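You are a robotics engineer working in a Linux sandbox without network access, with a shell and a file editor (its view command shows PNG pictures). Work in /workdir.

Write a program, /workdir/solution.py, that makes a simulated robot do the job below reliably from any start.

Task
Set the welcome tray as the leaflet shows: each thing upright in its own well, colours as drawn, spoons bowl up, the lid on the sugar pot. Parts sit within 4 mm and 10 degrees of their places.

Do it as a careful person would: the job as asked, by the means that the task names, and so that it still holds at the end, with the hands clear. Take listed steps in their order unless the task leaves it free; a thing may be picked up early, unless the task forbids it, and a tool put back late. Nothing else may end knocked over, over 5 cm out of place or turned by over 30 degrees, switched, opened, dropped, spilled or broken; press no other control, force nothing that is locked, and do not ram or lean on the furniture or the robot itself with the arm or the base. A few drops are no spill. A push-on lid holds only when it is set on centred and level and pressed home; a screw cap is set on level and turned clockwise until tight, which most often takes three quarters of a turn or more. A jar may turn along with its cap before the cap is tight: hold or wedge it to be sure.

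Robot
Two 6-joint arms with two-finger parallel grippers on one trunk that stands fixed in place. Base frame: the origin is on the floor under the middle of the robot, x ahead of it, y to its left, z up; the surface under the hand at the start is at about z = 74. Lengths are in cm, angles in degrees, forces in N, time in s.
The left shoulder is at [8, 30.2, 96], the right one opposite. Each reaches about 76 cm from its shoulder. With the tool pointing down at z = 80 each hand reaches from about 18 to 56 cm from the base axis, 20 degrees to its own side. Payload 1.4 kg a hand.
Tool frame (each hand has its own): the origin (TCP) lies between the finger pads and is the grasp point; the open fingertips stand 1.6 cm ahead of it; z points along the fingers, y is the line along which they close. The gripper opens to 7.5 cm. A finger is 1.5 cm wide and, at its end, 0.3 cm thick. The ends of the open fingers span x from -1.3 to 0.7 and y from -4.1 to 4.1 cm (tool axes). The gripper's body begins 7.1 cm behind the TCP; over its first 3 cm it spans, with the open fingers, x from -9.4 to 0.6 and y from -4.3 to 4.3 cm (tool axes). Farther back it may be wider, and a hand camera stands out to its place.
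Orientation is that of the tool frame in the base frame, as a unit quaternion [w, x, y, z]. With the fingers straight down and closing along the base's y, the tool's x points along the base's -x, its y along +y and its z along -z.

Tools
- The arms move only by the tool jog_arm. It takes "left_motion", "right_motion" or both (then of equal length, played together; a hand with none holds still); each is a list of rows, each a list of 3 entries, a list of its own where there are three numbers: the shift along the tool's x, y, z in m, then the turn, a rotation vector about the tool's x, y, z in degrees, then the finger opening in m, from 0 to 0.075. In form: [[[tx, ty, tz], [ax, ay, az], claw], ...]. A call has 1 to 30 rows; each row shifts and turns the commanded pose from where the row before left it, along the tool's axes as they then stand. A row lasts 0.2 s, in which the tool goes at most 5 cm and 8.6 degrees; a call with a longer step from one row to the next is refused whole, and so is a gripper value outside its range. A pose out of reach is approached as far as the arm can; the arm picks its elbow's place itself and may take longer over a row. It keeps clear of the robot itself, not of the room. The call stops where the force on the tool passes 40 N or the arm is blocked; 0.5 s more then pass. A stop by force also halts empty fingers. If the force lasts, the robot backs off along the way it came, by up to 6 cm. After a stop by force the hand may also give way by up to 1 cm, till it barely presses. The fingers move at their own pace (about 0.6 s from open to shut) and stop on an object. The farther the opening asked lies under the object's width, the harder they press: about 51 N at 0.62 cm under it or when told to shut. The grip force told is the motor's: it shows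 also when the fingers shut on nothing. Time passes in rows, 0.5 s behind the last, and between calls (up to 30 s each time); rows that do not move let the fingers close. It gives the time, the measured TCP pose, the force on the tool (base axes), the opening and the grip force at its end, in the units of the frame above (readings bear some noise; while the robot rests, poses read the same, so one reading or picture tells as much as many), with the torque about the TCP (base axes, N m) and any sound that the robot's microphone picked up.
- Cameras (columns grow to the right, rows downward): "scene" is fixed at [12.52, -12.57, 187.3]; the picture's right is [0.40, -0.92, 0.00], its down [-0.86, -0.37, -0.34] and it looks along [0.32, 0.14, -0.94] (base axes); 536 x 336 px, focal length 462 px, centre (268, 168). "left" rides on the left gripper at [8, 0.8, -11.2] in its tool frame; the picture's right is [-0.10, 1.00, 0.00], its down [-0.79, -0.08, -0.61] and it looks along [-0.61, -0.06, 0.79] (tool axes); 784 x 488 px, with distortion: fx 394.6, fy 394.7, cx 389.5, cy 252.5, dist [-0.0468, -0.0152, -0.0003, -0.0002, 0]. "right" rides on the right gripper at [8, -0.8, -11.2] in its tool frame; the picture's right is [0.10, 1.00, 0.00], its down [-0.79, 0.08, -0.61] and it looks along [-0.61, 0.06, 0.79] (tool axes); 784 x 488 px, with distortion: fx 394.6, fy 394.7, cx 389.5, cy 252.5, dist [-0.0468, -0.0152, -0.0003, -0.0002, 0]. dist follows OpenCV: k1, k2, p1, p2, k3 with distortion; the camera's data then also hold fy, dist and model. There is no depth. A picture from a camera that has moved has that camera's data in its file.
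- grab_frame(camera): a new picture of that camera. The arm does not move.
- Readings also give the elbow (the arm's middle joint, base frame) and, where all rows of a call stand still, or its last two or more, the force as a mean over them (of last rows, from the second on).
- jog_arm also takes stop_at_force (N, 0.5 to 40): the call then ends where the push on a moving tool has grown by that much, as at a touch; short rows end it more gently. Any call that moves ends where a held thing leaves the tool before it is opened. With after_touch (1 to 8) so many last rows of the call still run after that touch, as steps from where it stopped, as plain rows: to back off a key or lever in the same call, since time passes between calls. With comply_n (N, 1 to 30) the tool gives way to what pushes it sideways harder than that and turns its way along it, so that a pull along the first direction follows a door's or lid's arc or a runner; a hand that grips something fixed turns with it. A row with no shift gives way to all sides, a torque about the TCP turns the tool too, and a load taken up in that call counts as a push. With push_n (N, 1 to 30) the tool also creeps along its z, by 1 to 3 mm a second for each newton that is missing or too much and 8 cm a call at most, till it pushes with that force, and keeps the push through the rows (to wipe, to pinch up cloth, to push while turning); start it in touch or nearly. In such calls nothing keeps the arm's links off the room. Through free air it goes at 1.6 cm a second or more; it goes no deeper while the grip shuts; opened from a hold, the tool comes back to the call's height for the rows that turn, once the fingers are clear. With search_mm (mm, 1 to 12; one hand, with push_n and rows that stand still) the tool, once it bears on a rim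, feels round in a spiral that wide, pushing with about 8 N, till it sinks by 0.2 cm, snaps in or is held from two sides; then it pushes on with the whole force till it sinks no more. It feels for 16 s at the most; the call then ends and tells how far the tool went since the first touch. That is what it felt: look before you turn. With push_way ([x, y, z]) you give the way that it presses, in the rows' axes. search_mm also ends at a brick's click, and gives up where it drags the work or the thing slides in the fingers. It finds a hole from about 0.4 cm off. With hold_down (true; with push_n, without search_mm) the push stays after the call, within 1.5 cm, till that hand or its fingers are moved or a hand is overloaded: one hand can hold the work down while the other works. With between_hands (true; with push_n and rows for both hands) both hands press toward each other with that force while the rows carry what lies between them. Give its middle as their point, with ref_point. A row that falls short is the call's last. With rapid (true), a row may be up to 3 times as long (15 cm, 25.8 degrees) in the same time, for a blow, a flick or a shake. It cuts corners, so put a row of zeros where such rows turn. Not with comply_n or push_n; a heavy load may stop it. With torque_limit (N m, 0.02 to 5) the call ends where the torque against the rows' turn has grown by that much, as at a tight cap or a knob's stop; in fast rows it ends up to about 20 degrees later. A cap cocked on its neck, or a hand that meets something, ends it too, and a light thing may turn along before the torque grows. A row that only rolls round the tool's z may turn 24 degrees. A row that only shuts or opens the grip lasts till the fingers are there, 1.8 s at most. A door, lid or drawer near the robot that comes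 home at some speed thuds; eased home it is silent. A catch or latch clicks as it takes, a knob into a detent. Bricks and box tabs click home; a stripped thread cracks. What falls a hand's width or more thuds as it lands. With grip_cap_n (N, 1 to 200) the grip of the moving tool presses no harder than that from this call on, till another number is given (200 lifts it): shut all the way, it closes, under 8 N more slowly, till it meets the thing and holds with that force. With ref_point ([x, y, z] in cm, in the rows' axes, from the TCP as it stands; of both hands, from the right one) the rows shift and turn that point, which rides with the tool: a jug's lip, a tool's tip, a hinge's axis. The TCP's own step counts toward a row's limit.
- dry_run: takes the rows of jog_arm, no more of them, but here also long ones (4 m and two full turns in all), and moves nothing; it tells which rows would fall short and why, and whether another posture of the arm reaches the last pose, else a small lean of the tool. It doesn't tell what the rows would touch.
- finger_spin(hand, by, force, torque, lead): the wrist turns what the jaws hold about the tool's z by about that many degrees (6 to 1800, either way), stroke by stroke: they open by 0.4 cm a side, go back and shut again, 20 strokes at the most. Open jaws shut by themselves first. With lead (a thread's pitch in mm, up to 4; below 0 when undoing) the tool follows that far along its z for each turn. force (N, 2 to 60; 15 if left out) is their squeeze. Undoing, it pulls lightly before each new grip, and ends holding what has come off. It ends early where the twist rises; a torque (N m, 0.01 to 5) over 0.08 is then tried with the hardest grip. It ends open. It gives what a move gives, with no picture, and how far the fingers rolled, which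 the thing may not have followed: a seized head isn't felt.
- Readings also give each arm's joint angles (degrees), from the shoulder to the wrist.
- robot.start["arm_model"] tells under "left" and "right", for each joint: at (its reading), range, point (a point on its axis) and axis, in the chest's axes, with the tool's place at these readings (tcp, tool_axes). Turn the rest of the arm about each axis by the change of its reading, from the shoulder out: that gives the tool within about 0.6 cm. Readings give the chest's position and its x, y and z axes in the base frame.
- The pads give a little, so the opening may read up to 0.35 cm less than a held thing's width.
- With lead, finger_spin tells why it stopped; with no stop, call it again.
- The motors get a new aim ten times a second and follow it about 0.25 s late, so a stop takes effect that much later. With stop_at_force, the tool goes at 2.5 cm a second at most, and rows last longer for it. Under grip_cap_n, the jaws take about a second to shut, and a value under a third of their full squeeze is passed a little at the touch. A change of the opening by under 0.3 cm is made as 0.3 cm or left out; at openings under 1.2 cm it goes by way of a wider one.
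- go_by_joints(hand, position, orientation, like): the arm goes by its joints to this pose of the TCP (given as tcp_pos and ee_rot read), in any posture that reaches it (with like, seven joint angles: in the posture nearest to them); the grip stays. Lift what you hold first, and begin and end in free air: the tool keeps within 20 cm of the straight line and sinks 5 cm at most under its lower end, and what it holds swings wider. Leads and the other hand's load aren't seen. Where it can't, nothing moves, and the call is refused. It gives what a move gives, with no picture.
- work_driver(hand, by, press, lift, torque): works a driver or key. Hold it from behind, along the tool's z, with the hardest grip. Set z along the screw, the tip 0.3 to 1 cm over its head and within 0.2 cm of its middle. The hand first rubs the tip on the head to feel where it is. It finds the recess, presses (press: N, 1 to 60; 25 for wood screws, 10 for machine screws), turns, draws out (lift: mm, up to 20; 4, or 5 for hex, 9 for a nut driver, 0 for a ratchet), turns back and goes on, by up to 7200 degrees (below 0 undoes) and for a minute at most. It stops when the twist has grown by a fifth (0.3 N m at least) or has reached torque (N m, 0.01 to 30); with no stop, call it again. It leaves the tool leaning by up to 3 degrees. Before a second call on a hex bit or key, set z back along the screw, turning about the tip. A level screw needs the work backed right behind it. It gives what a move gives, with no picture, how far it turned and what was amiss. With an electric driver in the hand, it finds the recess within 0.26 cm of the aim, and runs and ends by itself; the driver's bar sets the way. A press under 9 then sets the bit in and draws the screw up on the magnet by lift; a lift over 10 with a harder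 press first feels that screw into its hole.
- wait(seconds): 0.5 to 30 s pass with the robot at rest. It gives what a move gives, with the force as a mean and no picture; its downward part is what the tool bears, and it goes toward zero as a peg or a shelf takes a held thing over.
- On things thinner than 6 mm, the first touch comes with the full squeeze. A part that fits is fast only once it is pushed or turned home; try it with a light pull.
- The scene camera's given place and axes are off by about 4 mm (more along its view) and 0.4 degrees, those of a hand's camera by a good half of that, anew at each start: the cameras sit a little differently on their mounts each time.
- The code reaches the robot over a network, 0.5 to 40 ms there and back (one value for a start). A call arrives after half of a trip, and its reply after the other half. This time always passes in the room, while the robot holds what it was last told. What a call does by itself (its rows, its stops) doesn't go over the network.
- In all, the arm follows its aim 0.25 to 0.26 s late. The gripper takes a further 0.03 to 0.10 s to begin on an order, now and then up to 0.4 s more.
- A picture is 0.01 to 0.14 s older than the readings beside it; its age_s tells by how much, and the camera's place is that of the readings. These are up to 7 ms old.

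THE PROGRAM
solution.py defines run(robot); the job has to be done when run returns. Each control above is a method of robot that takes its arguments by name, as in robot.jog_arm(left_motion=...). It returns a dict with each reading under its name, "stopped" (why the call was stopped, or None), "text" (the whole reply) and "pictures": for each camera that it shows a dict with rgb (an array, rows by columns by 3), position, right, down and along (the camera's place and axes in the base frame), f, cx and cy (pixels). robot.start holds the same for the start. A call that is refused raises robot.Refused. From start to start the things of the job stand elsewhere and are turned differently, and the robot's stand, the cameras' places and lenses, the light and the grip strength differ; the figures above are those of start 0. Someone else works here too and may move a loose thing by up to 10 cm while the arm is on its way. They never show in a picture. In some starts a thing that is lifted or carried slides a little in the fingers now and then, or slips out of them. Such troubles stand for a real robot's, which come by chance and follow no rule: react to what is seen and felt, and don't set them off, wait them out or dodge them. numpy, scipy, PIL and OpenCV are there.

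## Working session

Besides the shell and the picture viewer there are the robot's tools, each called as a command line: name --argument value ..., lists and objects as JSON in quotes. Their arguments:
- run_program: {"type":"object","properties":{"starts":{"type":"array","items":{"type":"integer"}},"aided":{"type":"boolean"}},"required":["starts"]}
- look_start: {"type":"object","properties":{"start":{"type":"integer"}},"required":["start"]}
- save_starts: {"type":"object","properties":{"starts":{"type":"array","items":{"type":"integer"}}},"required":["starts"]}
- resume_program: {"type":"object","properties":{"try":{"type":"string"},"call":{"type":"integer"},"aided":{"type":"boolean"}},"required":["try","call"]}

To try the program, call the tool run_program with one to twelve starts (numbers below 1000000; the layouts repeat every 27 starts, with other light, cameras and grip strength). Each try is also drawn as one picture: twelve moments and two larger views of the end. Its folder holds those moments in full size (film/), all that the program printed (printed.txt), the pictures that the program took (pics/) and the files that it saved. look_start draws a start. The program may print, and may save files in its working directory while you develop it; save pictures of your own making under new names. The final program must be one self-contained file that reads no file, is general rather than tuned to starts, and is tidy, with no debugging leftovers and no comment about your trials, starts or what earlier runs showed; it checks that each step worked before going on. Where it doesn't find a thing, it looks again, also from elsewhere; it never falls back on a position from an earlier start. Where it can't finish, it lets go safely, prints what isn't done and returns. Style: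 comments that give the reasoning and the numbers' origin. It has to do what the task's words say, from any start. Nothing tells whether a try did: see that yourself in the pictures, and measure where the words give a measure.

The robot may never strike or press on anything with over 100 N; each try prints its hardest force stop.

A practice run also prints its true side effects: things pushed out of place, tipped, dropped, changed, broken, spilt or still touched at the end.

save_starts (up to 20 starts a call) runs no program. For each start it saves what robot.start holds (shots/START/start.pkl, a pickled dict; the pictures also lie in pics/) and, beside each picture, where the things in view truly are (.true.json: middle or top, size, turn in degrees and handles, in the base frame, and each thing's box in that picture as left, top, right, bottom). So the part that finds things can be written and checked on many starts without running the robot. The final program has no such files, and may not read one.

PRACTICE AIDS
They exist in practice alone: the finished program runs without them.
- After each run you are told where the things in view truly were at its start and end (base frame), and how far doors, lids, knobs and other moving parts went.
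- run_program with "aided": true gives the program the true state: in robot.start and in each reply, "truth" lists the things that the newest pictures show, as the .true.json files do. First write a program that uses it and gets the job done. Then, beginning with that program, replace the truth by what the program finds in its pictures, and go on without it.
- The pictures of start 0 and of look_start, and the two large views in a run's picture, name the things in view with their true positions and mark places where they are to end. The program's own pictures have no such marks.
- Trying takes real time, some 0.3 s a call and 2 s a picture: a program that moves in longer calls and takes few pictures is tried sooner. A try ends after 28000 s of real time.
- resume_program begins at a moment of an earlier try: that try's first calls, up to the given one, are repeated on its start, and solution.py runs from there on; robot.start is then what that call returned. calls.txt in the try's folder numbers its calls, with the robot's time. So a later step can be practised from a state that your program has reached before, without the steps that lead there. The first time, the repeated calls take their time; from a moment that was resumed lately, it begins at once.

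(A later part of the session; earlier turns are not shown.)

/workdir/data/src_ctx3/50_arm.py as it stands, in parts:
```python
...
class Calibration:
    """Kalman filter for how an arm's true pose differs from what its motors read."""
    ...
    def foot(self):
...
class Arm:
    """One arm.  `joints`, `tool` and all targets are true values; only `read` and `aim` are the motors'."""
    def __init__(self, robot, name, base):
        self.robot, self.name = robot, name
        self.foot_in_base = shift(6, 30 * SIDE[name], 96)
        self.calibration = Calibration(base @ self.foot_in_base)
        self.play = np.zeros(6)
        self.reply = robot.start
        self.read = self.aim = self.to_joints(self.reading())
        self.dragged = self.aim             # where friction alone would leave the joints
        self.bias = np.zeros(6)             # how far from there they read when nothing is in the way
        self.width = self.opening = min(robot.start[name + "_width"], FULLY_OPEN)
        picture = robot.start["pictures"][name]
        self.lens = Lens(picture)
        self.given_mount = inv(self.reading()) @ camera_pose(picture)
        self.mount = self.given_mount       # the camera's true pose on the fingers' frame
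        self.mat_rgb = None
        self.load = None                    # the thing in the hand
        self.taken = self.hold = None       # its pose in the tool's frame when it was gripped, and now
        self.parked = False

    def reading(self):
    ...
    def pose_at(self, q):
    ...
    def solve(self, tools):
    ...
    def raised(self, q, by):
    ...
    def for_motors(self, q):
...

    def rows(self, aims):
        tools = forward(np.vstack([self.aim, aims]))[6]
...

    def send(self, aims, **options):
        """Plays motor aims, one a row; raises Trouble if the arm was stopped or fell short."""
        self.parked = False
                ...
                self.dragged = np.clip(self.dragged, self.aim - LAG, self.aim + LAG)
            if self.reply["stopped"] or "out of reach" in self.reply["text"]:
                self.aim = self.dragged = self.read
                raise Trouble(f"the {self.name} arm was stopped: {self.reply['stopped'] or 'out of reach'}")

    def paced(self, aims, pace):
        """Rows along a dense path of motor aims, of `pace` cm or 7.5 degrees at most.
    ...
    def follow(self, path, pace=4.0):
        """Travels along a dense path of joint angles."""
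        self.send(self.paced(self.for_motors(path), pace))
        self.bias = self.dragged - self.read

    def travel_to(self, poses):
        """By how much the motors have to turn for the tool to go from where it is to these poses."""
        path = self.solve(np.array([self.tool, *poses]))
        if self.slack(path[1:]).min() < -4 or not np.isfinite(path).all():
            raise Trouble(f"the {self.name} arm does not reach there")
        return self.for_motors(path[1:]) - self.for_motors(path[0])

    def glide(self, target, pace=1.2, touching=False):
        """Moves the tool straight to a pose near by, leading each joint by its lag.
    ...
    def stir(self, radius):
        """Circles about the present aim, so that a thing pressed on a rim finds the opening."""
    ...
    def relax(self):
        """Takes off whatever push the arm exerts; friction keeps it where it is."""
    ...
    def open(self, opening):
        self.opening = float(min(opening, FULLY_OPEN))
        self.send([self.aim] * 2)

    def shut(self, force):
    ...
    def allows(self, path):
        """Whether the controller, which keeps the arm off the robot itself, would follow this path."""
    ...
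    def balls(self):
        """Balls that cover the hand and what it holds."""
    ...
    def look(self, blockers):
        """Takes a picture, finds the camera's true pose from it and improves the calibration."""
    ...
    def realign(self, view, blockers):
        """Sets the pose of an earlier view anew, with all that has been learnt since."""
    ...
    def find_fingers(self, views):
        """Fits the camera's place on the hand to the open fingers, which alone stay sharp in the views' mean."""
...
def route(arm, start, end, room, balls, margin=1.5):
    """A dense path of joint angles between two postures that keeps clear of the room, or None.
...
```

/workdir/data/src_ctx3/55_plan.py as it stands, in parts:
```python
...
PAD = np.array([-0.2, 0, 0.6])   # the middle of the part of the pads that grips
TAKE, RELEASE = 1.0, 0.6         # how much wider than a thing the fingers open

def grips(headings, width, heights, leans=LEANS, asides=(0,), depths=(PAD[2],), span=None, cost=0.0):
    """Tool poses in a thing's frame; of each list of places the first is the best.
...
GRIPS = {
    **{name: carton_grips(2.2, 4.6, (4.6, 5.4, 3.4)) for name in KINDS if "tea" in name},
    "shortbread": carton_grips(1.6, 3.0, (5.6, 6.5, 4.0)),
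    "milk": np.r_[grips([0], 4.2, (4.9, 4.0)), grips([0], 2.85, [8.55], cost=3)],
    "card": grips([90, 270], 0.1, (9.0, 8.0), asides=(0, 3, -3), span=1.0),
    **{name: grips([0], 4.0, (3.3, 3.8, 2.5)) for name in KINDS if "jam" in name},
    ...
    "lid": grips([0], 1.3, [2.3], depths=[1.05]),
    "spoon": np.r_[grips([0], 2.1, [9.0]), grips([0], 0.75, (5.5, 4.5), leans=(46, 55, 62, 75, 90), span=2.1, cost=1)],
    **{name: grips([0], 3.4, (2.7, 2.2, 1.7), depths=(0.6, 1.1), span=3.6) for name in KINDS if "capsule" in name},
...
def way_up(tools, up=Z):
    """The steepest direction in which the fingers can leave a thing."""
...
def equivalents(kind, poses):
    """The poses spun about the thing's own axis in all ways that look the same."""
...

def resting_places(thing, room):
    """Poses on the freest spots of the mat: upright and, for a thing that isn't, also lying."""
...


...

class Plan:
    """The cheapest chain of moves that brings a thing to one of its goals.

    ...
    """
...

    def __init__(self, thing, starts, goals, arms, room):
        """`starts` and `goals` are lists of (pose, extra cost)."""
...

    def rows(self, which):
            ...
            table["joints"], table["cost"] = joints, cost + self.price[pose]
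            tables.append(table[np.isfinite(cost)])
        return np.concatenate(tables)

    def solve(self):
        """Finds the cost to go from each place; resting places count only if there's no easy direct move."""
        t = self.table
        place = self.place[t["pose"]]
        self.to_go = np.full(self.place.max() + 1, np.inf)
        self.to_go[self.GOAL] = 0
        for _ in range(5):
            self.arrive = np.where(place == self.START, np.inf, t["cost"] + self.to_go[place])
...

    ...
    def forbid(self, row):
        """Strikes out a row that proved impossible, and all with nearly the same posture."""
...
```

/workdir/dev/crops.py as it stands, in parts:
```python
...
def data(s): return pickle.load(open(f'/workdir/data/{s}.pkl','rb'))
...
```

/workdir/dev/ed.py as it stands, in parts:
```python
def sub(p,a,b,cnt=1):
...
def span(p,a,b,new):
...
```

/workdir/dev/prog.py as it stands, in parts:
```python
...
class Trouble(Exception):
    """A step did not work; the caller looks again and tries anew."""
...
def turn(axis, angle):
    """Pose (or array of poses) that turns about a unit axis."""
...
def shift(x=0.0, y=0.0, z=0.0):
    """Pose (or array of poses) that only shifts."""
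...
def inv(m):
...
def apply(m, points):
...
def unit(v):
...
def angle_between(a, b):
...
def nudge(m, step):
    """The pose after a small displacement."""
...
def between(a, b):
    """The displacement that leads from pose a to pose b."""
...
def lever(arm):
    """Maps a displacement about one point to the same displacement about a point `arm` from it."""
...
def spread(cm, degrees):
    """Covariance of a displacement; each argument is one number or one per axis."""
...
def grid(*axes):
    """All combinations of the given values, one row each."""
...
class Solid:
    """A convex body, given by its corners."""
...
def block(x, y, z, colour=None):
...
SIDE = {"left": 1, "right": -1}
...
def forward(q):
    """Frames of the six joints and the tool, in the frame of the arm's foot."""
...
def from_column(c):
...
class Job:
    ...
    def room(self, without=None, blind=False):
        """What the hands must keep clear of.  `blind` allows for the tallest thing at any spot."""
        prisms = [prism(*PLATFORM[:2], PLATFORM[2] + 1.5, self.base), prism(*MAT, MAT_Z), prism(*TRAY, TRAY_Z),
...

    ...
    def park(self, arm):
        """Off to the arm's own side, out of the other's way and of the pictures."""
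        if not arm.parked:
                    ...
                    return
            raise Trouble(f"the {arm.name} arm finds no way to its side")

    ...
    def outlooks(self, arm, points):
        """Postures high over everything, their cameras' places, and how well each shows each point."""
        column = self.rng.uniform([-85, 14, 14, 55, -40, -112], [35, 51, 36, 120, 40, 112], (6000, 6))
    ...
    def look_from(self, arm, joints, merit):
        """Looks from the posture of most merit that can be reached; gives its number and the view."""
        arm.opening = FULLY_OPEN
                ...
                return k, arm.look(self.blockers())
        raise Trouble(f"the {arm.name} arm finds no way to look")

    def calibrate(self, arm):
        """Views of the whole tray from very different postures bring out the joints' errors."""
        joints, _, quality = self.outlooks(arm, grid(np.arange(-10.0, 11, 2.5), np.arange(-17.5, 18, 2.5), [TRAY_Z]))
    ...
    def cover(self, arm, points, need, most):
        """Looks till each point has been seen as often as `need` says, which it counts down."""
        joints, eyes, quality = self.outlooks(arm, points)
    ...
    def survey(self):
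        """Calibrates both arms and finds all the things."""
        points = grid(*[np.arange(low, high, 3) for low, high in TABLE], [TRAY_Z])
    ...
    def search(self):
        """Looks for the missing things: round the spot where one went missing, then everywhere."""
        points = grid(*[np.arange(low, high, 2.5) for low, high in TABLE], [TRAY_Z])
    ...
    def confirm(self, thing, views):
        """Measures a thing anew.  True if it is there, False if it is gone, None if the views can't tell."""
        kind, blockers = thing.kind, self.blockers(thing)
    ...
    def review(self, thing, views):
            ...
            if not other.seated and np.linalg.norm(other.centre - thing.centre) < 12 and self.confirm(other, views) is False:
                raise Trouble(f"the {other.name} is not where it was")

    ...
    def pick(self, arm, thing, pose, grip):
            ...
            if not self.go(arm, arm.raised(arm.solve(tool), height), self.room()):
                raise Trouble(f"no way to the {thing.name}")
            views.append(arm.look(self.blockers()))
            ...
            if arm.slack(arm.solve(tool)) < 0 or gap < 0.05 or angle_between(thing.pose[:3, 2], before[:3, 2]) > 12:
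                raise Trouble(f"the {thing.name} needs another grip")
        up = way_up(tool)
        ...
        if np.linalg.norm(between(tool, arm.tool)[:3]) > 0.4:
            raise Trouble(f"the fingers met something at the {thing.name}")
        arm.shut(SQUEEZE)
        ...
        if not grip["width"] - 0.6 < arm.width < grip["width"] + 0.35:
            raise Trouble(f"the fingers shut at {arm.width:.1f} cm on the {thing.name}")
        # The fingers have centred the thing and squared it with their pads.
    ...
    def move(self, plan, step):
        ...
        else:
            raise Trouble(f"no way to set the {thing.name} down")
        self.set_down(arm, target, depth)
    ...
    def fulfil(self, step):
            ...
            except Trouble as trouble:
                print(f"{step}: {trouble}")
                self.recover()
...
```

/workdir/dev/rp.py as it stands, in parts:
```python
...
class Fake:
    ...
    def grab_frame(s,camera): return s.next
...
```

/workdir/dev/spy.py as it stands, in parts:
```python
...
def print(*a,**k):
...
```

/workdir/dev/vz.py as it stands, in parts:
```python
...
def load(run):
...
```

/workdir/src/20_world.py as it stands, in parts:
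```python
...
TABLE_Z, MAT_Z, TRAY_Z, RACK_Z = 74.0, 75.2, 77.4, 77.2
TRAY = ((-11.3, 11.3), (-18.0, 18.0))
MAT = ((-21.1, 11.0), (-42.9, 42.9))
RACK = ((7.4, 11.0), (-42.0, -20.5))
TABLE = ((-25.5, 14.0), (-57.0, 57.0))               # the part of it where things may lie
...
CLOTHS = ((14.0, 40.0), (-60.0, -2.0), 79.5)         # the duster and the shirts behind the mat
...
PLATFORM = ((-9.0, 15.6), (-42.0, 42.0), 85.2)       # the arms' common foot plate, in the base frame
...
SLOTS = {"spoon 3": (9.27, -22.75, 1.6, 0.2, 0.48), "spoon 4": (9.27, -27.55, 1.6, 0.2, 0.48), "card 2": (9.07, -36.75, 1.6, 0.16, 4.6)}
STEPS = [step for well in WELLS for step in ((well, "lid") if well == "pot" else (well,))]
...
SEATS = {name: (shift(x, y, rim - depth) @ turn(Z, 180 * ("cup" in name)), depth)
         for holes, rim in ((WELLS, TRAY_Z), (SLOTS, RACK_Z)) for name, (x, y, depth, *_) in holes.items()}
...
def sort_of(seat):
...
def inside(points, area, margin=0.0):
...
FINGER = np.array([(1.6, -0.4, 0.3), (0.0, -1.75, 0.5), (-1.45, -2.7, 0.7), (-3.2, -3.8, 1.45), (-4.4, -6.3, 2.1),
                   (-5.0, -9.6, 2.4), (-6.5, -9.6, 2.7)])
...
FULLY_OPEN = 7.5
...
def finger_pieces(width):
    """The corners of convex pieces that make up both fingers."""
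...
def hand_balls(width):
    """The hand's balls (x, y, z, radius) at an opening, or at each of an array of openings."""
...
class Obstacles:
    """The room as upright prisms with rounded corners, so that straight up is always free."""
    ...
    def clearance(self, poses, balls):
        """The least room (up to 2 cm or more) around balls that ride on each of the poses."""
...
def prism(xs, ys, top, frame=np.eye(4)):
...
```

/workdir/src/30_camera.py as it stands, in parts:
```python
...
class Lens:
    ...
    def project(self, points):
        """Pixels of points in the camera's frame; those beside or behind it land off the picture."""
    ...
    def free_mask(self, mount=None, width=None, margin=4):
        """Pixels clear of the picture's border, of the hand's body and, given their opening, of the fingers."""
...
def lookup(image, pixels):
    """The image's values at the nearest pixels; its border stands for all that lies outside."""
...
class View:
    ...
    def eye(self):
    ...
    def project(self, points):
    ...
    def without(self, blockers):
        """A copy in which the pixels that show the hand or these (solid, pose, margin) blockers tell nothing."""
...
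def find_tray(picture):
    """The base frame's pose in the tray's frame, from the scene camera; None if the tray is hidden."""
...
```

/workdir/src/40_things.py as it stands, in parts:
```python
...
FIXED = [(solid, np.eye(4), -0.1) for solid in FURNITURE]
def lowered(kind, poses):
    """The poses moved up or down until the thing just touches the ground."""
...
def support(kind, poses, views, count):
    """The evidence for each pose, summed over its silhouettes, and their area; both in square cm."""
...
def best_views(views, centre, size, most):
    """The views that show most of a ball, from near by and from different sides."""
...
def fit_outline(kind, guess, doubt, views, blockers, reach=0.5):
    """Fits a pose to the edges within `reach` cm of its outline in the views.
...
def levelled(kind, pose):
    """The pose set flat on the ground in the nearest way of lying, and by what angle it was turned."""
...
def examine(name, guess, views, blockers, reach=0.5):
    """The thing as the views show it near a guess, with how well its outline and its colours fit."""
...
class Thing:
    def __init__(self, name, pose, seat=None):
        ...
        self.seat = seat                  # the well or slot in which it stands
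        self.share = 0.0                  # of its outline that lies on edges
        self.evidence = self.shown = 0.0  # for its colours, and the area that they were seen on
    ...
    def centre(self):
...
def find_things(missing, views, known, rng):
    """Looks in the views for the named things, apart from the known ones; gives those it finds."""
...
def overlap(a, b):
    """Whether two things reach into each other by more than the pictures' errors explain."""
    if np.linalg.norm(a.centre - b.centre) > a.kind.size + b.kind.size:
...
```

```bash
cd /workdir/dev; export OMP_NUM_THREADS=1; python - <<'E'
from ed import *
# ---- arm
sub('50_arm.py','''        self.taken = self.hold = None       # its pose in the tool's frame when it was gripped, and now
''','''        self.taken = self.hold = None       # its pose in the tool's frame when it was gripped, and now
        self.gripped = 0.0                  # the opening at which it is held; 0 once it has slipped out
''')
sub('50_arm.py','''"""Plays motor aims, one a row; raises Trouble if the arm was stopped or fell short."""''','''"""Plays motor aims, one a row; raises Trouble if the arm was stopped or has lost its load."""''')
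sub('50_arm.py','''            if self.reply["stopped"] or "out of reach" in self.reply["text"]:
                self.aim = self.dragged = self.read
                raise Trouble(f"the {self.name} arm was stopped: {self.reply['stopped'] or 'out of reach'}")
''','''            stopped = self.reply["stopped"] or ""
            if stopped:
                self.aim = self.dragged = self.read
            if self.gripped and ("left the tool" in stopped or self.width < min(0.3, self.gripped - 0.5)):
                self.gripped = 0.0
                raise Trouble(f"the {self.load.name} slipped out of the fingers")
            if stopped:
                raise Trouble(f"the {self.name} arm {stopped}")
''')
sub('50_arm.py','''        self.send(self.paced(self.for_motors(path), pace))
        self.bias = self.dragged - self.read
''','''        self.send(self.paced(self.for_motors(path), pace))
        # Sag explains a centimetre; beyond that the controller has held the arm back.
        if np.linalg.norm(forward(self.aim)[6][:3, 3] - forward(self.read)[6][:3, 3]) > 2:
            self.aim = self.dragged = self.read
            raise Trouble(f"the {self.name} arm fell short")
        self.bias = self.dragged - self.read

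    def rise(self, by):
        self.follow(np.linspace(self.joints, self.raised(self.joints, by), 8), 2.0)
''')
sub('50_arm.py','''        self.opening = float(min(opening, FULLY_OPEN))
''','''        self.opening, self.gripped = float(min(opening, FULLY_OPEN)), 0.0
''')
# ---- plan
sub('55_plan.py','''TAKE, RELEASE = 1.0, 0.6         # how much wider than a thing the fingers open''','''TAKE, RELEASE = 1.0, 0.6         # by how much the fingers have to open beyond a thing's width, at least''')
sub('55_plan.py','grips([90, 270], 0.1, (9.0, 8.0), asides=(0, 3, -3), span=1.0)','grips([90, 270], 0.2, (9.0, 8.0), asides=(0, 3, -3), span=1.0)')
sub('55_plan.py','''np.r_[grips([0], 2.1, [9.0]), grips([0], 0.75, (5.5, 4.5), leans=(46, 55, 62, 75, 90), span=2.1, cost=1)]''','''grips([0, 180], 2.1, [9.0])''')
span('55_plan.py','def resting_places','class Plan','''def on_free_spots(kind, attitudes, room):
    """The attitudes set down on the freest spots of the mat."""
    points = grid(*[np.arange(low + 2.5, high - 2.4, 1.0) for low, high in MAT], [85.0])
    walls = Obstacles([(*p[:6], 100) for p in room.prisms if p[6] > MAT_Z])
    merit = walls.distance(points) - 0.002 * abs(points[:, 1]) + 0.002 * points[:, 0]
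    places = []
    for _ in range(20 if attitudes else 0):
        spot = points[merit.argmax()]
        merit[np.linalg.norm(points - spot, axis=1) < 6] = -np.inf
        poses = lowered(kind, shift(*spot) @ np.array(attitudes) @ shift(*-kind.middle))
        plans = apply(poses, kind.bumpers) * (1, 1, 0) + (0, 0, 85)
        places += list(poses[(walls.distance(plans).min(1) > 0.9) & inside(plans, MAT, -0.5).all(1)])
    return places


def headings(pose):
    """A pose's attitude, turned about the vertical in steps of 30 degrees."""
    return list(turn(Z, np.arange(0, 360, 30)) @ shift(*-pose[:3, 3]) @ pose)


def resting_places(thing, room):
    """Where a thing may wait for another grip: upright if it can stand, and lying if it lies."""
    kind = thing.kind
    attitudes = headings(np.eye(4))[:12 // (kind.symmetry or 12) * kind.stands]
    if thing.pose[2, 2] < 0.7:
        attitudes += headings(levelled(kind, thing.pose)[0] if thing.pose[2, 2] > -0.7 else kind.rests[1])
    return on_free_spots(kind, attitudes, room)


def rate(arm, tools, openings, room, fussy, margin=1.0):
    """Joint angles and costs of tool poses; `fussy` weighs the lean, which spoils the camera's view.

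    A pose needs 1.5 degrees to the joints' stops and 1.7 mm of room, times the `margin`.
    """
    joints = arm.solve(tools)
    slack = arm.slack(joints)
    i = np.nonzero(slack > 1.5 * margin)[0]
    lifted = tools[i].copy()
    lifted[:, :3, 3] += 3 * way_up(lifted)
    slack[i] = np.minimum(slack[i], arm.slack(arm.solve(lifted)) + 1)
    i = np.nonzero(slack > 1.5 * margin)[0]
    cost = np.full(len(tools), np.inf)
    for part in np.array_split(i, 1 + len(i) // 3000):
        gap = np.minimum(room.clearance(tools[part], hand_balls(openings[part])), 1.5)
        lean = np.degrees(np.arctan2(-tools[part, 2, 0], -tools[part, 2, 2]))
        awkward = fussy[part] * (np.maximum(abs(lean - 10) - 15, 0) / 12) ** 2 + 8 * tools[part, 2, 1] ** 2
        cost[part] = np.where(gap > 0.17 * margin, 1.2 / np.maximum(gap, 0.1) - 0.8 + 12 / (slack[part] + 1) + awkward, np.inf)
    return joints, cost


''')
span('55_plan.py','    def __init__(self, thing, starts, goals','    def rows(','''    def __init__(self, thing, goals, seat, arms, room, tried):
        """The `goals` are poses, in that `seat` if any; rows like those already `tried` cost more."""
        self.thing, self.arms, self.room, self.tried, self.grips = thing, arms, room, tried, GRIPS[thing.name]
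        self.seats = {self.START: thing.seat, self.GOAL: seat}
        places = [[(thing.pose, 0.0)], [(pose, 0.0) for pose in goals]] + [[(pose, 0.0)] for pose in resting_places(thing, room)]
        for k, name in self.seats.items():
            if name and thing.name == "card":
                places[k] = leaning(name)
        entries = [(same, k, price) for k, place in enumerate(places) for pose, price in place
                   for same in equivalents(thing.kind, pose)]
        self.poses, self.place, self.price = (np.array(column) for column in zip(*entries))
        self.fussy = np.where(self.place == self.GOAL, 1.0, 0.6)
        self.table = self.rows(self.place <= self.GOAL)
        self.searched = False
        self.solve()

''')
sub('55_plan.py','''            tables.append(table[np.isfinite(cost)])
        return np.concatenate(tables)
''','''            tables.append(table[np.isfinite(cost)])
        table = np.concatenate(tables)
        for row in self.tried:
            table["cost"][self.like(table, row)] += 6
        return table

    @staticmethod
    def like(table, row):
        return (table["arm"] == row["arm"]) & (abs(table["joints"] - row["joints"]).max(1, initial=0) < 8)
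''')
span('55_plan.py','        t = self.table\n        self.table = t[(t["arm"] != row','','''        self.table = self.table[~self.like(self.table, row)]
        self.solve()

    def targets(self, arm, opening, room):
        """Where to set the thing down as it really lies in the hand: pose, joint angles and place, best first."""
        # Setting it down anywhere, or back where it was, or however it hangs, is better than letting it fall.
        anyhow = on_free_spots(self.thing.kind, headings(arm.tool @ arm.hold), room)
        poses, place = np.array([*self.poses, *anyhow]), np.r_[self.place, np.full(len(anyhow), -1)]
        price = np.r_[self.price + np.minimum(self.to_go, 100)[self.place] + 100 * (self.place == self.START), np.full(len(anyhow), 1000)]
        tools = poses @ inv(arm.hold)
        joints, cost = rate(arm, tools, np.full(len(tools), opening), room, np.r_[self.fussy, np.zeros(len(anyhow))], 0.1)
        cost += price
        cost[(tools[:, 2, 2] > -0.1) | (abs(tools[:, 2, 1]) > 0.45)] = np.inf
        return [(poses[k], joints[k], place[k]) for k in np.argsort(cost)[:np.isfinite(cost).sum()]]
''')
sub('55_plan.py','''def on_free_spots''','''def leaning(seat):
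    """The card's poses in a slot, with their costs, as far as the slot's play of 1.2 mm allows.

    It is held by its faces, so only leaning it toward the robot lengthens the arm's reach.
    """
    pose, depth = SEATS[seat]
    return [(pose @ shift(z=depth / 2) @ turn(Y, -angle) @ shift(z=-depth / 2), angle / 2)
            for angle in np.linspace(0, np.degrees(0.12 / depth), 4)]


def on_free_spots''')
E
cat > ../src/60_job.py <<'E'


# ------------------------------------------------------------------------------------- the job

PRESS = 0.5             # how far the aim leads when setting down: about 2.5 N
SQUEEZE = 20.0          # N; light cartons bear it.  The spoon gets twice that, lest it swivel.


class Job:
    def __init__(self, robot):
        self.robot, self.rng = robot, np.random.default_rng(0)
        self.base = shift(-48, 12)          # the middle of where the tray may stand, till it is found
        self.arms = [Arm(robot, name, self.base) for name in ("right", "left")]
        self.things = []
        self.last_seen = None               # where a thing went missing, till it has been looked for

    # ---- what is known

    @property
    def missing(self):
        names = [sort_of(step) for step in STEPS]
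        for thing in self.things:
            names.remove(thing.name)
        return names

    @property
    def undone(self):
        return [step for step in STEPS if not self.placed(step)]

    def placed(self, step):
        """The thing that fulfils a step.  A cup's well is round, so its handle needs a check of its own."""
        return next((t for t in self.things if t.seat == step and (t.name != "cup" or angle_between(t.pose[:3, 0], -X) < 9)), None)

    def at_rest(self, *without):
        return [t for t in self.things if t not in without and all(t is not arm.load for arm in self.arms)]

    def blockers(self, *without):
        platform = (block(*PLATFORM[:2], (80, PLATFORM[2])), self.base, 0.5)
        return FIXED + [platform] + [b for thing in self.at_rest(*without) for b in thing.blockers()]

    def room(self, *without, blind=False):
        """What the hands must keep clear of.  `blind` allows for the tallest thing at any spot."""
        prisms = [prism(*PLATFORM[:2], PLATFORM[2] + 1.5, self.base), prism(*MAT, MAT_Z), prism(*TRAY, TRAY_Z),
                  prism(*RACK, RACK_Z), prism(*CLOTHS)]
        prisms += [p for thing in self.at_rest(*without) for p in thing.prisms()]
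        return Obstacles(prisms + [prism(*TABLE, 87.0)] * blind)

    def lose(self, thing):
        self.things.remove(thing)
        self.last_seen = thing.centre

    # ---- travelling

    def go(self, arm, joints, room):
        path = route(arm, arm.joints, joints, room, arm.balls())
        if path is None or not arm.allows(path):
            return False
        arm.follow(path)
        return True

    def park(self, arm):
        """Off to the arm's own side, out of the other's way and of the pictures."""
        if not arm.parked:
            for column in ([50, 27, 27, 80, 0, 0], [60, 32, 30, 70, 0, 0]):
                if self.go(arm, from_column(column) * (SIDE[arm.name], 1, 1, 1, 1, 1), self.room(blind=bool(self.missing))):
                    arm.parked = True
                    return
            raise Trouble(f"the {arm.name} arm finds no way to its side")

    def make_way(self, arm):
        self.park(self.arms[1 - self.arms.index(arm)])

    # ---- looking

    def outlooks(self, arm, points):
        """Postures high over everything, their cameras' places, and how well each shows each point."""
        column = self.rng.uniform([-85, 14, 14, 55, -40, -112], [35, 51, 36, 120, 40, 112], (6000, 6))
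        joints = from_column(column * (SIDE[arm.name], 1, 1, 1, 1, 1))
        joints = joints[arm.slack(joints) > 3]
        joints = joints[self.room(blind=True).clearance(arm.pose_at(joints), hand_balls(FULLY_OPEN)[::3]) > 1.9][:1200]
        cameras = arm.pose_at(joints) @ arm.mount
        rays = points - cameras[:, None, :3, 3]
        free = arm.lens.free_mask(arm.mount, FULLY_OPEN, margin=22)
        quality = lookup(free, arm.lens.project(rays @ cameras[:, :3, :3])).astype(float)
        # Far and flat views count for less, and those over the platform's edge for nothing.
        quality *= np.minimum(36 / np.linalg.norm(rays, axis=-1), 1) ** 2 * np.clip((62 - angle_between(rays, -Z)) / 22, 0, 1)
        crossing = apply(inv(self.base), points + rays / rays[..., 2:] * (PLATFORM[2] - points[:, 2:]))
        return joints, cameras[:, :3, 3], quality * (crossing[..., 0] > PLATFORM[0][1] + 1)

    def look_from(self, arm, joints, merit):
        """Looks from the posture of most merit that can be reached; gives its number and the view."""
        arm.opening = FULLY_OPEN
        for k in np.argsort(-merit)[:40]:
            if self.go(arm, joints[k], self.room(blind=True)):
                return k, arm.look(self.blockers())
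        raise Trouble(f"the {arm.name} arm finds no way to look")

    def calibrate(self, arm):
        """Views of the whole tray from very different postures bring out the joints' errors."""
        joints, _, quality = self.outlooks(arm, grid(np.arange(-10.0, 11, 2.5), np.arange(-17.5, 18, 2.5), [TRAY_Z]))
        shows, views = quality.mean(1), []
        apart = np.full(len(joints), 150.0)
        while arm.calibration.sightings < 4:
            if len(views) == 12:
                raise Trouble(f"the {arm.name} camera does not make out the tray")
            k, view = self.look_from(arm, joints, shows ** 2 * apart)
            apart = np.minimum(apart, np.linalg.norm((joints - joints[k]) * (1, 1, 1, 1, 1.5, 0.5), axis=1))
            views.append(view)
        return views

    def cover(self, arm, points, need, most):
        """Looks till each point has been seen as often as `need` says, which it counts down."""
        joints, eyes, quality = self.outlooks(arm, points)
        views = []
        while len(views) < most:
            gain = np.minimum(quality, need).sum(1)
            if gain.max() < 0.012 * len(points):
                break
            self.make_way(arm)
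            k, view = self.look_from(arm, joints, gain / (1 + abs(joints - arm.joints).max(1) / 400))
            need -= np.minimum(quality[k], need)
            quality *= np.clip(np.linalg.norm(eyes - eyes[k], axis=1) / 12, 0, 1)[:, None]
            views.append(view)
        return views

    def watch(self, centre, radius, most):
        """Views of a round part of the table from several sides; the nearer arm takes the first ones."""
        points = grid(*[np.arange(low, high, 2.5) for low, high in TABLE], [TRAY_Z])
        distance = np.linalg.norm(points[:, :2] - centre[:2], axis=1)
        points = points[distance < distance.min() + radius]
        need, views = np.full(len(points), 2.5), []
        for arm in sorted(self.arms, key=lambda a: np.linalg.norm(a.calibration.foot[:2, 3] - centre[:2])):
            if need.mean() > 0.6:
                views += self.cover(arm, points, need, most)
        return views

    def locate_tray(self):
        """Finds the tray in the scene camera's picture; if need be with the arms out of the way."""
        picture = self.robot.start["pictures"]["scene"]
        for _ in range(3):
            base = find_tray(picture)
            if base is not None:
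                self.base = base
                for arm in self.arms:
                    arm.calibration = Calibration(base @ arm.foot_in_base)
                return
            for arm in self.arms:
                self.park(arm)
            picture = self.robot.grab_frame(camera="scene")["pictures"]["scene"]
        raise Trouble("the tray is not in sight")

    def survey(self):
        """Calibrates both arms and finds all the things."""
        points = grid(*[np.arange(low, high, 3) for low, high in TABLE], [TRAY_Z])
        points = points[~inside(points, TRAY, -1) & (points[:, 0] < MAT[0][1] + 1)]
        views = []
        for arm in self.arms:
            self.make_way(arm)
            own = points[points[:, 1] * SIDE[arm.name] > -3]
            new = self.calibrate(arm) + self.cover(arm, own, np.full(len(own), 2.0), 9)
            arm.find_fingers(new)
            for view in new:
                arm.realign(view, self.blockers())
            views += new
        self.things = [Thing(sort_of(slot), SEATS[slot][0], slot) for slot in SLOTS]
        for thing in self.at_rest():
            self.confirm(thing, views)
        self.things += find_things(self.missing, views, self.things, self.rng)
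        if self.missing:
            self.search()

    def search(self):
        """Looks for the missing things: round the spot where one went missing, then everywhere."""
        areas = [(self.last_seen, 15, 4)] * (self.last_seen is not None) + [(np.zeros(2), 100, 9)]
        views = []
        for area in areas:
            views += self.watch(*area)
            for thing in self.at_rest():
                if not thing.seat:
                    self.confirm(thing, views)
            self.things += find_things(self.missing, views, self.things, self.rng)
            self.last_seen = None
            if not self.missing:
                return

    def confirm(self, thing, views):
        """Measures a thing anew.  True if it is there, False if it is gone, None if the views can't tell."""
        others = [b for other in self.at_rest(thing) if np.linalg.norm(other.centre - thing.centre) < 25 for b in other.blockers()]
        views = best_views([view.without(others) for view in views], thing.centre, 0.7 * thing.kind.size, 4)
        if not views:
            return None
        seen = examine(thing.name, thing.pose, views, self.blockers(thing), 0.7)
        # Glossy things mirror their surroundings, so a good outline is enough; a fair one needs the colours too.
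        if seen.share + max(seen.colour, seen.colour / 4) > 0.6 and seen.share > 0.3:
            thing.pose, thing.seat = seen.pose, seen.seat
            return True
        if seen.share + seen.colour < (0.1 if thing.seat else 0.35) and seen.shown > 0.3 * thing.kind.size ** 2:
            self.lose(thing)
            return False
        return None

    def review(self, thing, views):
        """Whether a thing is seen where the hand is going; raises Trouble if it or a neighbour is gone."""
        near = [other for other in self.at_rest(thing) if not other.seat and np.linalg.norm(other.centre - thing.centre) < 12]
        found = {other: self.confirm(other, views) for other in [thing] + near}
        for other, there in found.items():
            if there is False:
                raise Trouble(f"the {other.name} is not where it was")
        return found[thing]

    def check_load(self, arm, anew=True):
        """Looks, and measures how the thing lies between the fingers; gives whether it has slid.

        Unless it is to be measured `anew`, the last measurement stands, bar a slide.
        """
        thing, before = arm.load, arm.hold
        view = arm.look(self.blockers()).without([])
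        view.free = view.lens.free_mask(arm.mount)
        tool = view.pose @ inv(arm.mount)
        blockers = self.blockers() + [(Solid(corners), tool, 0.08) for corners in finger_pieces(arm.width)]
        # The pads fix the thing across them; it may slide down between them and swivel about their axis.
        axes, slide = np.kron(np.eye(2), tool[:3, :3]), np.r_[0.3 * way_up(tool), 0, 0, 0]
        doubt = axes @ spread(0.05, (1.0, 3, 1.0)) @ axes.T + np.outer(slide, slide)

        def fit(hold, doubt):
            carry = lever(apply(tool @ hold, thing.kind.middle) - apply(tool, PAD))
            pose, _, share = fit_outline(thing.kind, tool @ hold, carry @ doubt @ carry.T, [view], blockers, 0.5)
            return share, inv(tool) @ pose

        thing.share, hold = fit(arm.taken, doubt) if anew else fit(arm.hold, doubt / 50)
        if thing.share < 0.8:
            x, z, swivel = grid(np.arange(-1.5, 1.6, 0.5), np.arange(-1.5, 1.6, 0.5), np.arange(-42, 43, 7)).T
            holds = shift(PAD[0] + x, 0, PAD[2] + z) @ turn(Y, swivel) @ shift(*-PAD) @ arm.taken
            likeliest = holds[np.argsort(-support(thing.kind, tool @ holds, [view], 200)[0])[:4]]
            share, slid = max((fit(start, doubt + axes @ spread((0.3, 0, 0.3), (0, 5, 0)) @ axes.T) for start in [arm.hold, *likeliest]),
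                              key=lambda result: result[0])
            if share > max(thing.share + 0.15, 0.5):
                thing.share, hold, arm.taken = share, slid, slid
        if thing.share > 0.3:
            arm.hold = hold
        thing.pose = tool @ arm.hold
        change = between(before, arm.hold)
        return np.linalg.norm(change[:3]) > 0.6 or np.linalg.norm(change[3:]) > 5

    # ---- handling

    def plans(self, step, tried):
        """Plans for a step, the cheapest first; after them plans that clear a neighbour out of the way."""
        goal = SEATS[step][0].copy()
        if step == "lid":
            goal[:2, 3] = (goal[:2, 3] + self.placed("pot").pose[:2, 3]) / 2
        things = [t for t in self.things if t.name == sort_of(step) and not (t.seat in STEPS and t.seat != step)]
        in_the_well = [t for t in self.at_rest(self.placed("pot")) if np.linalg.norm(t.centre[:2] - goal[:2, 3]) < 3 and t.seat in (None, step)]
        if any(t in things for t in in_the_well):
            things = [t for t in things if t in in_the_well]
        elif in_the_well:
            yield self.clearing(in_the_well[0], in_the_well[0], tried)
        yield from sorted((Plan(t, [goal], step, self.arms, self.room(t), tried) for t in things), key=lambda plan: plan.cost)
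        for thing in things:
            near = sorted((t for t in self.at_rest(thing) if t.kind.stands and np.linalg.norm(t.centre - thing.centre) < 14),
                          key=lambda t: np.linalg.norm(t.centre - thing.centre) + 6 * bool(t.seat))[:5]
            for group in [[other] for other in near] + [near]:
                if np.isfinite(Plan(thing, [goal], step, self.arms, self.room(thing, *group), tried).cost):
                    yield from (self.clearing(other, thing, tried) for other in group)

    def clearing(self, other, thing, tried):
        """A plan that stands another thing well away from one that it hinders."""
        spots = [pose for pose in resting_places(other, self.room()) if pose[2, 2] > 0.9 and np.linalg.norm(pose[:3, 3] - thing.centre) > 13]
        return Plan(other, spots[:40], None, self.arms, self.room(other), tried)

    def first_move(self, plan):
        """The rows of the plan's best first move whose ends the arm is really allowed to reach, if any."""
        for _ in range(25):
            if not np.isfinite(plan.cost):
                break
            take, leave = plan.first_move()
            arm = self.arms[take["arm"]]
            self.make_way(arm)
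            for row in (take, leave):
                over = arm.raised(row["joints"], 6)
                path = route(arm, arm.joints, over, plan.room, hand_balls(plan.grips["span"][take["grip"]] + TAKE))
                if path is None or not arm.allows(np.vstack([path, np.linspace(over, row["joints"], 4)])):
                    plan.forbid(row)
                    break
            else:
                return take, leave
        return None

    def widest(self, tool, thing, least):
        """An opening for the fingers round a thing: up to 1 cm more than the least, where there is room."""
        openings = np.minimum(least + np.array([0, 0.35, 0.7, 1.0]), FULLY_OPEN)
        gaps = self.room(thing).clearance(np.array([tool] * 4), hand_balls(openings))
        return openings[gaps >= np.minimum((openings - least) / 2 + 0.4, gaps[0])].max()

    def approach(self, arm, thing, pose, grip):
        """Brings the open hand over a thing, measuring it on the way; gives the tool's pose for the grip."""
        tool, before = pose @ grip["tool"], thing.pose
        arm.opening = self.widest(tool, thing, grip["span"] + TAKE)
        clear = headroom(tool, thing, 0.9)
        # The first look is from above the tallest thing, in case one has been moved here.
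        views = []
        for height in (max(MAT_Z + 9 - tool[2, 3], clear) + 3, clear):
            if not self.go(arm, arm.raised(arm.solve(tool), height), self.room()):
                raise Trouble(f"no way to the {thing.name}")
            views.append(arm.look(self.blockers()))
            # The card is seen edge-on from here; its slot tells more than the picture.
            if thing.name == "card" and thing.seat:
                continue
            seen = self.review(thing, views)
            tool = thing.pose @ inv(before) @ pose @ grip["tool"]
            gap = self.room(thing).clearance(tool[None], hand_balls(grip["span"] + TAKE))[0]
            if arm.slack(arm.solve(tool)) < 0 or gap < 0.02 or np.linalg.norm(between(before, thing.pose)[3:]) > 15:
                raise Trouble(f"the {thing.name} needs another grip")
            if not (seen or thing.seat or thing.doubted or height > clear):
                thing.doubted = True
                self.confirm(thing, self.watch(thing.centre, 6, 3))
                raise Trouble(f"the {thing.name} had to be looked at from elsewhere")
        return tool

    def pick(self, arm, thing, tool, grip):
        """Grips a thing and lifts it off."""
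        up, clear = way_up(tool), headroom(tool, thing, 0.6)
        arm.opening = self.widest(tool, thing, grip["span"] + TAKE)
        for height in (clear, min(clear - 0.3, 0.8), 0):
            arm.glide(shift(*height * up) @ tool)
        if np.linalg.norm(between(tool, arm.tool)[:3]) > 0.12:
            arm.glide(tool)
        if np.linalg.norm(between(tool, arm.tool)[:3]) > 0.4:
            self.lose(thing)
            raise Trouble(f"the fingers met something at the {thing.name}")
        arm.shut(SQUEEZE * (2 if thing.name == "spoon" else 1))
        # The pads give by up to 0.35 cm.
        if not grip["width"] - 0.6 < arm.width < grip["width"] + 0.35:
            self.lose(thing)
            raise Trouble(f"the fingers shut at {arm.width:.1f} cm on the {thing.name}")
        # The fingers have centred the thing and squared it with their pads.
        planned = inv(grip["tool"])
        arm.taken = arm.hold = nudge(planned, between(planned, inv(arm.tool) @ tool @ planned) * (1, 0, 1, 0, 1, 0))
        arm.load, arm.gripped, thing.seat, thing.doubted = thing, grip["width"], None, False
        arm.glide(shift(z=3) @ arm.tool)
        self.check_load(arm)

    def set_down(self, arm, target, depth):
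        """Lowers the held thing to a pose that lies `depth` below a rim.

        True if it got there, False if it doesn't go in, None if it has slid in the fingers.
        """
        def off():
            return (arm.tool @ arm.hold)[:3, 3] - target[:3, 3]

        def bring(height, touching=False):
            arm.glide(shift(*aside + height * Z) @ target @ inv(arm.hold), 0.6, touching)

        def sink():
            """Goes down till the thing stalls, most gently at the rim and the floor; true if at the floor."""
            for _ in range(8):
                height = off()[2]
                bring(height - PRESS * (1 if min(height, abs(height - depth)) < 0.5 else 2), touching=True)
                if off()[2] > height - 0.15:
                    break
            return off()[2] < (depth / 2 if depth else 0.9)

        # One camera is least sure along its line of sight, so later attempts vary that way.
        sight = unit(((arm.tool @ arm.mount)[:3, 3] - target[:3, 3]) * (1, 1, 0))
        for attempt, along in enumerate((0, 0, 0.15, -0.15, 0.3, -0.3)):
            aside = along * sight
            if self.check_load(arm):
                return None
            bring(depth + 1)
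            if depth:
                bring(depth + 0.5)
                if self.check_load(arm, anew=False):
                    return None
                bring(depth + 0.25)
            bring(depth - PRESS)
            if not depth or off()[2] < depth - 0.3:
                if sink():
                    return True
            if depth:
                arm.stir(0.15 + 0.03 * attempt)
                if sink():
                    return True
            bring(depth + 2.2, touching=True)
        return False

    def release(self, arm, least):
        """Opens the fingers and takes them up off the thing."""
        thing = arm.load
        thing.pose = arm.tool @ arm.hold
        arm.relax()
        arm.open(self.widest(arm.tool, thing, least))
        arm.load = None
        tool = arm.tool
        clear = headroom(tool, thing, 1.5)
        arm.glide(shift(*min(clear, 3) * way_up(tool)) @ tool)
        arm.rise(max(clear - 3, 0) + 2)

    def deliver(self, arm, plan, opening):
        """Sets the held thing down at the best place that takes it."""
        thing, failed = arm.load, set()
        for _ in range(10):
            try:
                targets = [t for t in plan.targets(arm, opening, self.room()) if t[2] not in failed]
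                for target, joints, place in targets[:30]:
                    seat = plan.seats.get(place)
                    depth = SEATS[seat][1] if seat else 0
                    if self.go(arm, arm.raised(joints, depth + 2), self.room()):
                        break
                else:
                    failed.update(t[2] for t in targets[:30])
                    continue
                arrived = self.set_down(arm, target, depth)
            except Trouble as trouble:
                if not arm.gripped:
                    raise
                print(trouble)
                arm.rise(3)
                arrived = False
            if arrived:
                thing.seat = seat
                self.release(arm, opening)
                self.confirm(thing, [arm.look(self.blockers())])
                return
            if arrived is False:
                print(f"the {thing.name} does not go down there")
                failed.add(place)
        raise Trouble(f"no way to set the {thing.name} down")

    def recover(self):
        """Brings the hands up and empty; what they still hold is first lowered till it rests on something."""
        for arm in self.arms:
            if arm.parked:
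                continue
            try:
                for _ in range(30 if arm.load and arm.gripped else 0):
                    height = arm.tool[2, 3]
                    arm.glide(shift(z=-1) @ arm.tool, touching=True)
                    if arm.tool[2, 3] > height - 0.3:
                        break
            except Trouble as trouble:
                print(trouble)
            if arm.load:
                arm.load.pose = arm.tool @ arm.hold
                self.lose(arm.load)
                arm.load = None
            if arm.opening == 0:
                arm.open(arm.width + 1.2)
            arm.rise(max(90 - arm.tool[2, 3], 0.5))

    def advance(self, step, tried):
        """Makes one move toward a step; False if there is none to be made."""
        for plan in self.plans(step, tried):
            rows = self.first_move(plan)
            if rows:
                arm, grip = self.arms[rows[0]["arm"]], plan.grips[rows[0]["grip"]]
                try:
                    tool = self.approach(arm, plan.thing, plan.poses[rows[0]["pose"]], grip)
                finally:
                    tried.append(rows[0])
                tried.append(rows[1])
                self.pick(arm, plan.thing, tool, grip)
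                self.deliver(arm, plan, grip["span"] + RELEASE)
                return True
        return False

    def fulfil(self, step):
        """Works on a step till it is done, for twelve moves at most."""
        tried, searches = [], 0
        for _ in range(12):
            try:
                if self.last_seen is not None:
                    self.search()
                if self.placed(step):
                    return
                if not self.advance(step, tried):
                    print(f"{step}: nothing found that can be moved there")
                    if searches == 2:
                        return
                    searches += 1
                    # What seems out of reach may be mismeasured or mistaken.
                    for thing in [t for t in self.things if t.name == sort_of(step) and not t.seat]:
                        self.lose(thing)
                    self.search()
            except Trouble as trouble:
                print(f"{step}: {trouble}")
                self.recover()

    def work(self):
        self.locate_tray()
        self.survey()
        for _ in range(3):
            for step in STEPS:
                if step != "lid" or self.placed("pot"):
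                    self.fulfil(step)
            views = self.watch(np.zeros(2), 17, 4)
            for thing in self.at_rest():
                self.confirm(thing, views)
            if not self.undone:
                return


def headroom(tool, thing, gap):
    """How far the tool has to rise for its fingertips to clear a thing's top by a gap."""
    return apply(thing.pose, thing.kind.hull.corners)[:, 2].max() + gap - apply(tool, FINGER[0, 0] * Z)[2]


def run(robot):
    job = Job(robot)
    for part in (job.work, job.recover, *(functools.partial(job.park, arm) for arm in job.arms)):
        try:
            part()
        except (Trouble, robot.Refused) as trouble:
            print(trouble)
    print("Not done: " + ", ".join(job.undone) if job.undone else "The tray is set.")
E
python - <<'E'
from ed import *
sub('40_things.py','''        self.share = 0.0  ''','''        self.doubted = False              # whether it has had to be looked at from elsewhere
        self.share = 0.0  ''')
E
cat > pl.py <<'E'
# offline planning test on found layouts
from tr import *
import time,json,glob
np.set_printoptions(precision=1,suppress=True,linewidth=200)
class Fake:
    Refused=Exception
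    def __init__(s,st): s.start=st
def job_for(s):
    D=data(s);J=Job(Fake(D['start']));J.locate_tray()
    for n,p,*_ in pickle.load(open(f'/workdir/data/f{s}.pkl','rb')): J.things.append(Thing(n,p))
    J.things+=[Thing(sort_of(k),SEATS[k][0],k) for k in SLOTS]
    return J
def lean(T): return np.degrees(np.arctan2(-T[2,0],-T[2,2]))
def play(J,steps=STEPS,quiet=14):
    out=[]
    for step in steps:
        txt='';worst=0
        for _ in range(6):
            if step=='lid' and not J.placed('pot'): break
            p=next((p for p in J.plans(step,[]) if np.isfinite(p.cost)),None)
            if p is None:
                th=[t for t in J.things if t.name==sort_of(step) and t.seat not in STEPS];worst=99
                if not th: txt+='none';break
                p=Plan(th[0],[SEATS[step][0]],step,J.arms,J.room(th[0]),[])
                txt+=f'IMPOSSIBLE(start {(p.place[p.table["pose"]]==0).sum()} goal {(p.place[p.table["pose"]]==1).sum()})';th[0].pose=SEATS[step][0];th[0].seat=step;break
            a,b=p.first_move();g=p.grips[a['grip']]['tool'];th=p.thing;worst=max(worst,p.cost)
            txt+=('' if p.seats[1] else f'({th.name})')+f"{'RL'[a['arm']]}{lean(p.poses[a['pose']]@g):.0f}>{lean(p.poses[b['pose']]@g):.0f}[{p.cost:.0f}] "
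            th.pose=p.poses[b['pose']];th.seat=p.seats.get(p.place[b['pose']])
            if th.seat==step: break
        if worst>quiet: out.append(f'{step}: {txt}')
    return '| '.join(out)
if __name__=='__main__':
  for s in map(int,sys.argv[1:]):
    J=job_for(s);t0=time.time();o=play(J,quiet=24)
    print(s,J.base[:2,3],f'{time.time()-t0:.0f}s',o,flush=True)
E
python build.py; (python pl.py 0 1 3 4 6 7 9 > /tmp/d1a.txt 2>&1 &  python pl.py 12 13 15 16 17 19 > /tmp/d1b.txt 2>&1; wait); cat /tmp/d1a.txt /tmp/d1b.txt | cut -c1-600
```

```text
0 [-48.2   2.2] 4s card: IMPOSSIBLE(start 121 goal 142)
1 [-47.3  17.1] 21s shortbread 2: L-35>55[34] R0>0[11] | card: IMPOSSIBLE(start 65 goal 190)| gold capsule 2: L-6>-6[33] L-38>46[21] 
3 [-43.    2.6] 14s green tea: L30>30[32] R-35>55[21] | shortbread 2: L-35>55[27] 
4 [-42.7   1.3] 20s shortbread 2: L-28>62[29] 
6 [-53.2   2.3] 26s card: IMPOSSIBLE(start 0 goal 6)| teal capsule 2: L-22>62[28] 
7 [-44.3   7.7] 36s shortbread 2: L-35>55[27] | teal capsule 2: IMPOSSIBLE(start 22 goal 417)
9 [-53.9  12.8] 9s yellow tea: L36>36[26] R36>36[15] | shortbread 2: L-35>55[36] R24>24[12] | card: IMPOSSIBLE(start 0 goal 0)
12 [-43.9  22. ] 23s teal capsule 2: R-29>55[25] 
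13 [-43.6   7.6] 21s shortbread 2: L-35>55[29] R24>24[11] 
15 [-43.8   7.5] 31s green tea: IMPOSSIBLE(start 0 goal 173)| gold capsule 2: R41>-36[43] L56>-28[21] 
16 [-44.2  23.1] 11s shortbread 2: L-35>55[33] R0>0[11] 
17 [-54.1   7.5] 24s yellow tea: L24>24[25] R36>36[15] | card: IMPOSSIBLE(start 0 goal 2)| red jam: L-0>0[38] L-35>55[22] | teal capsule 2: R-22>62[26] 
19 [-43.4  18.1] 31s green tea: L-35>55[26] | shortbread 2: none| cup 2: R-31>-30[50] R-35>55[29] R24>24[11] 
```

```bash
cd /workdir/dev; export OMP_NUM_THREADS=1; wc -l ../src/*.py | tail -1; python - <<'E'
import json,glob,pickle,numpy as np
L={}
for d in glob.glob('/workdir/shots/*'):
    s=int(d.split('/')[-1])
    f=glob.glob(d+'/pics/*scene*.true.json')
    if not f: continue
    j=json.load(open(f[0]));T=j if isinstance(j,list) else [v for v in j.values() if isinstance(v,list)][0]
    sp=[t for t in T if t['name']=='coffee spoon']
    if sp: L.setdefault(s%27,[]).append(tuple(max(sp,key=lambda t:t['centre'][1])['centre'][:2]))
for k in sorted(L): print(k,L[k][:3],end='; ')
E
cat > cr.py <<'E'
from pl import *
for s in map(int,sys.argv[1:]):
    J=job_for(s)
    for st in STEPS[:6]:
        t=[t for t in J.things if t.name==sort_of(st) and not t.seat][0];t.pose=SEATS[st][0];t.seat=st
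    th=[t for t in J.things if t.name=='card'][0];p=Plan(th,[SEATS['card'][0]],'card',J.arms,J.room(th),[]);t=p.table
    print(s,J.base[:2,3],p.cost)
    for pl in (0,1):
      for a in (0,1):
        r=t[(p.place[t['pose']]==pl)&(t['arm']==a)];T=p.poses[r['pose']]@p.grips['tool'][r['grip']]
        print('  ','start goal'.split()[pl],'RL'[a],sorted({(int(np.sign(x[0,1])),int(round(lean(x)))) for x in T}))
E
python cr.py 0 1 6 9 17
```

```text
  2189 total
0 [(57.4, -25.2)]; 1 [(57.4, -40.2)]; 2 [(52.4, -30.2)]; 3 [(52.4, -25.2)]; 4 [(52.4, -25.2)]; 5 [(52.4, -30.2)]; 6 [(62.4, -25.2)]; 7 [(52.4, -30.2)]; 8 [(62.4, -30.2)]; 9 [(62.4, -35.2)]; 10 [(52.4, -40.2)]; 11 [(57.4, -40.2)]; 12 [(52.4, -45.2)]; 13 [(52.4, -30.2)]; 14 [(57.4, -30.2)]; 15 [(52.4, -30.2)]; 16 [(52.4, -45.2)]; 17 [(62.4, -30.2)]; 18 [(62.4, -35.2)]; 19 [(52.4, -40.2)]; 20 [(57.4, -35.2)]; 21 [(62.4, -30.2)]; 22 [(62.4, -30.2)]; 23 [(57.4, -25.2)]; 24 [(62.4, -40.2)]; 25 [(52.4, -25.2)]; 26 [(57.4, -35.2)]; 0 [-48.2   2.2] inf
   start R [(-1, -28), (-1, -15), (-1, 0), (-1, 12), (-1, 24), (1, -15), (1, 0), (1, 12), (1, 24), (1, 36), (1, 46), (1, 55)]
   start L []
   goal R [(-1, 36), (-1, 46), (-1, 55), (-1, 62), (1, -35), (1, -28), (1, -15)]
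   goal L [(-1, -35), (-1, -28), (-1, -15), (1, 36), (1, 46), (1, 55), (1, 62), (1, 75)]
1 [-47.3  17.1] inf
   start R [(-1, -28), (-1, -15), (-1, 0), (1, 24), (1, 36), (1, 46), (1, 55), (1, 62)]
   start L []
   goal R [(-1, 0), (-1, 12), (-1, 24), (-1, 36), (-1, 46), (-1, 55), (-1, 62), (1, -35), (1, -28), (1, -15), (1, 0), (1, 12), (1, 24)]
   goal L [(1, 55), (1, 62), (1, 75)]
6 [-53.2   2.3] inf
   start R []
   start L []
   goal R []
   goal L [(1, 75)]
9 [-53.9  12.8] inf
   start R []
   start L []
   goal R []
   goal L []
17 [-54.1   7.5] inf
   start R []
   start L []
   goal R []
   goal L [(1, 75)]
```

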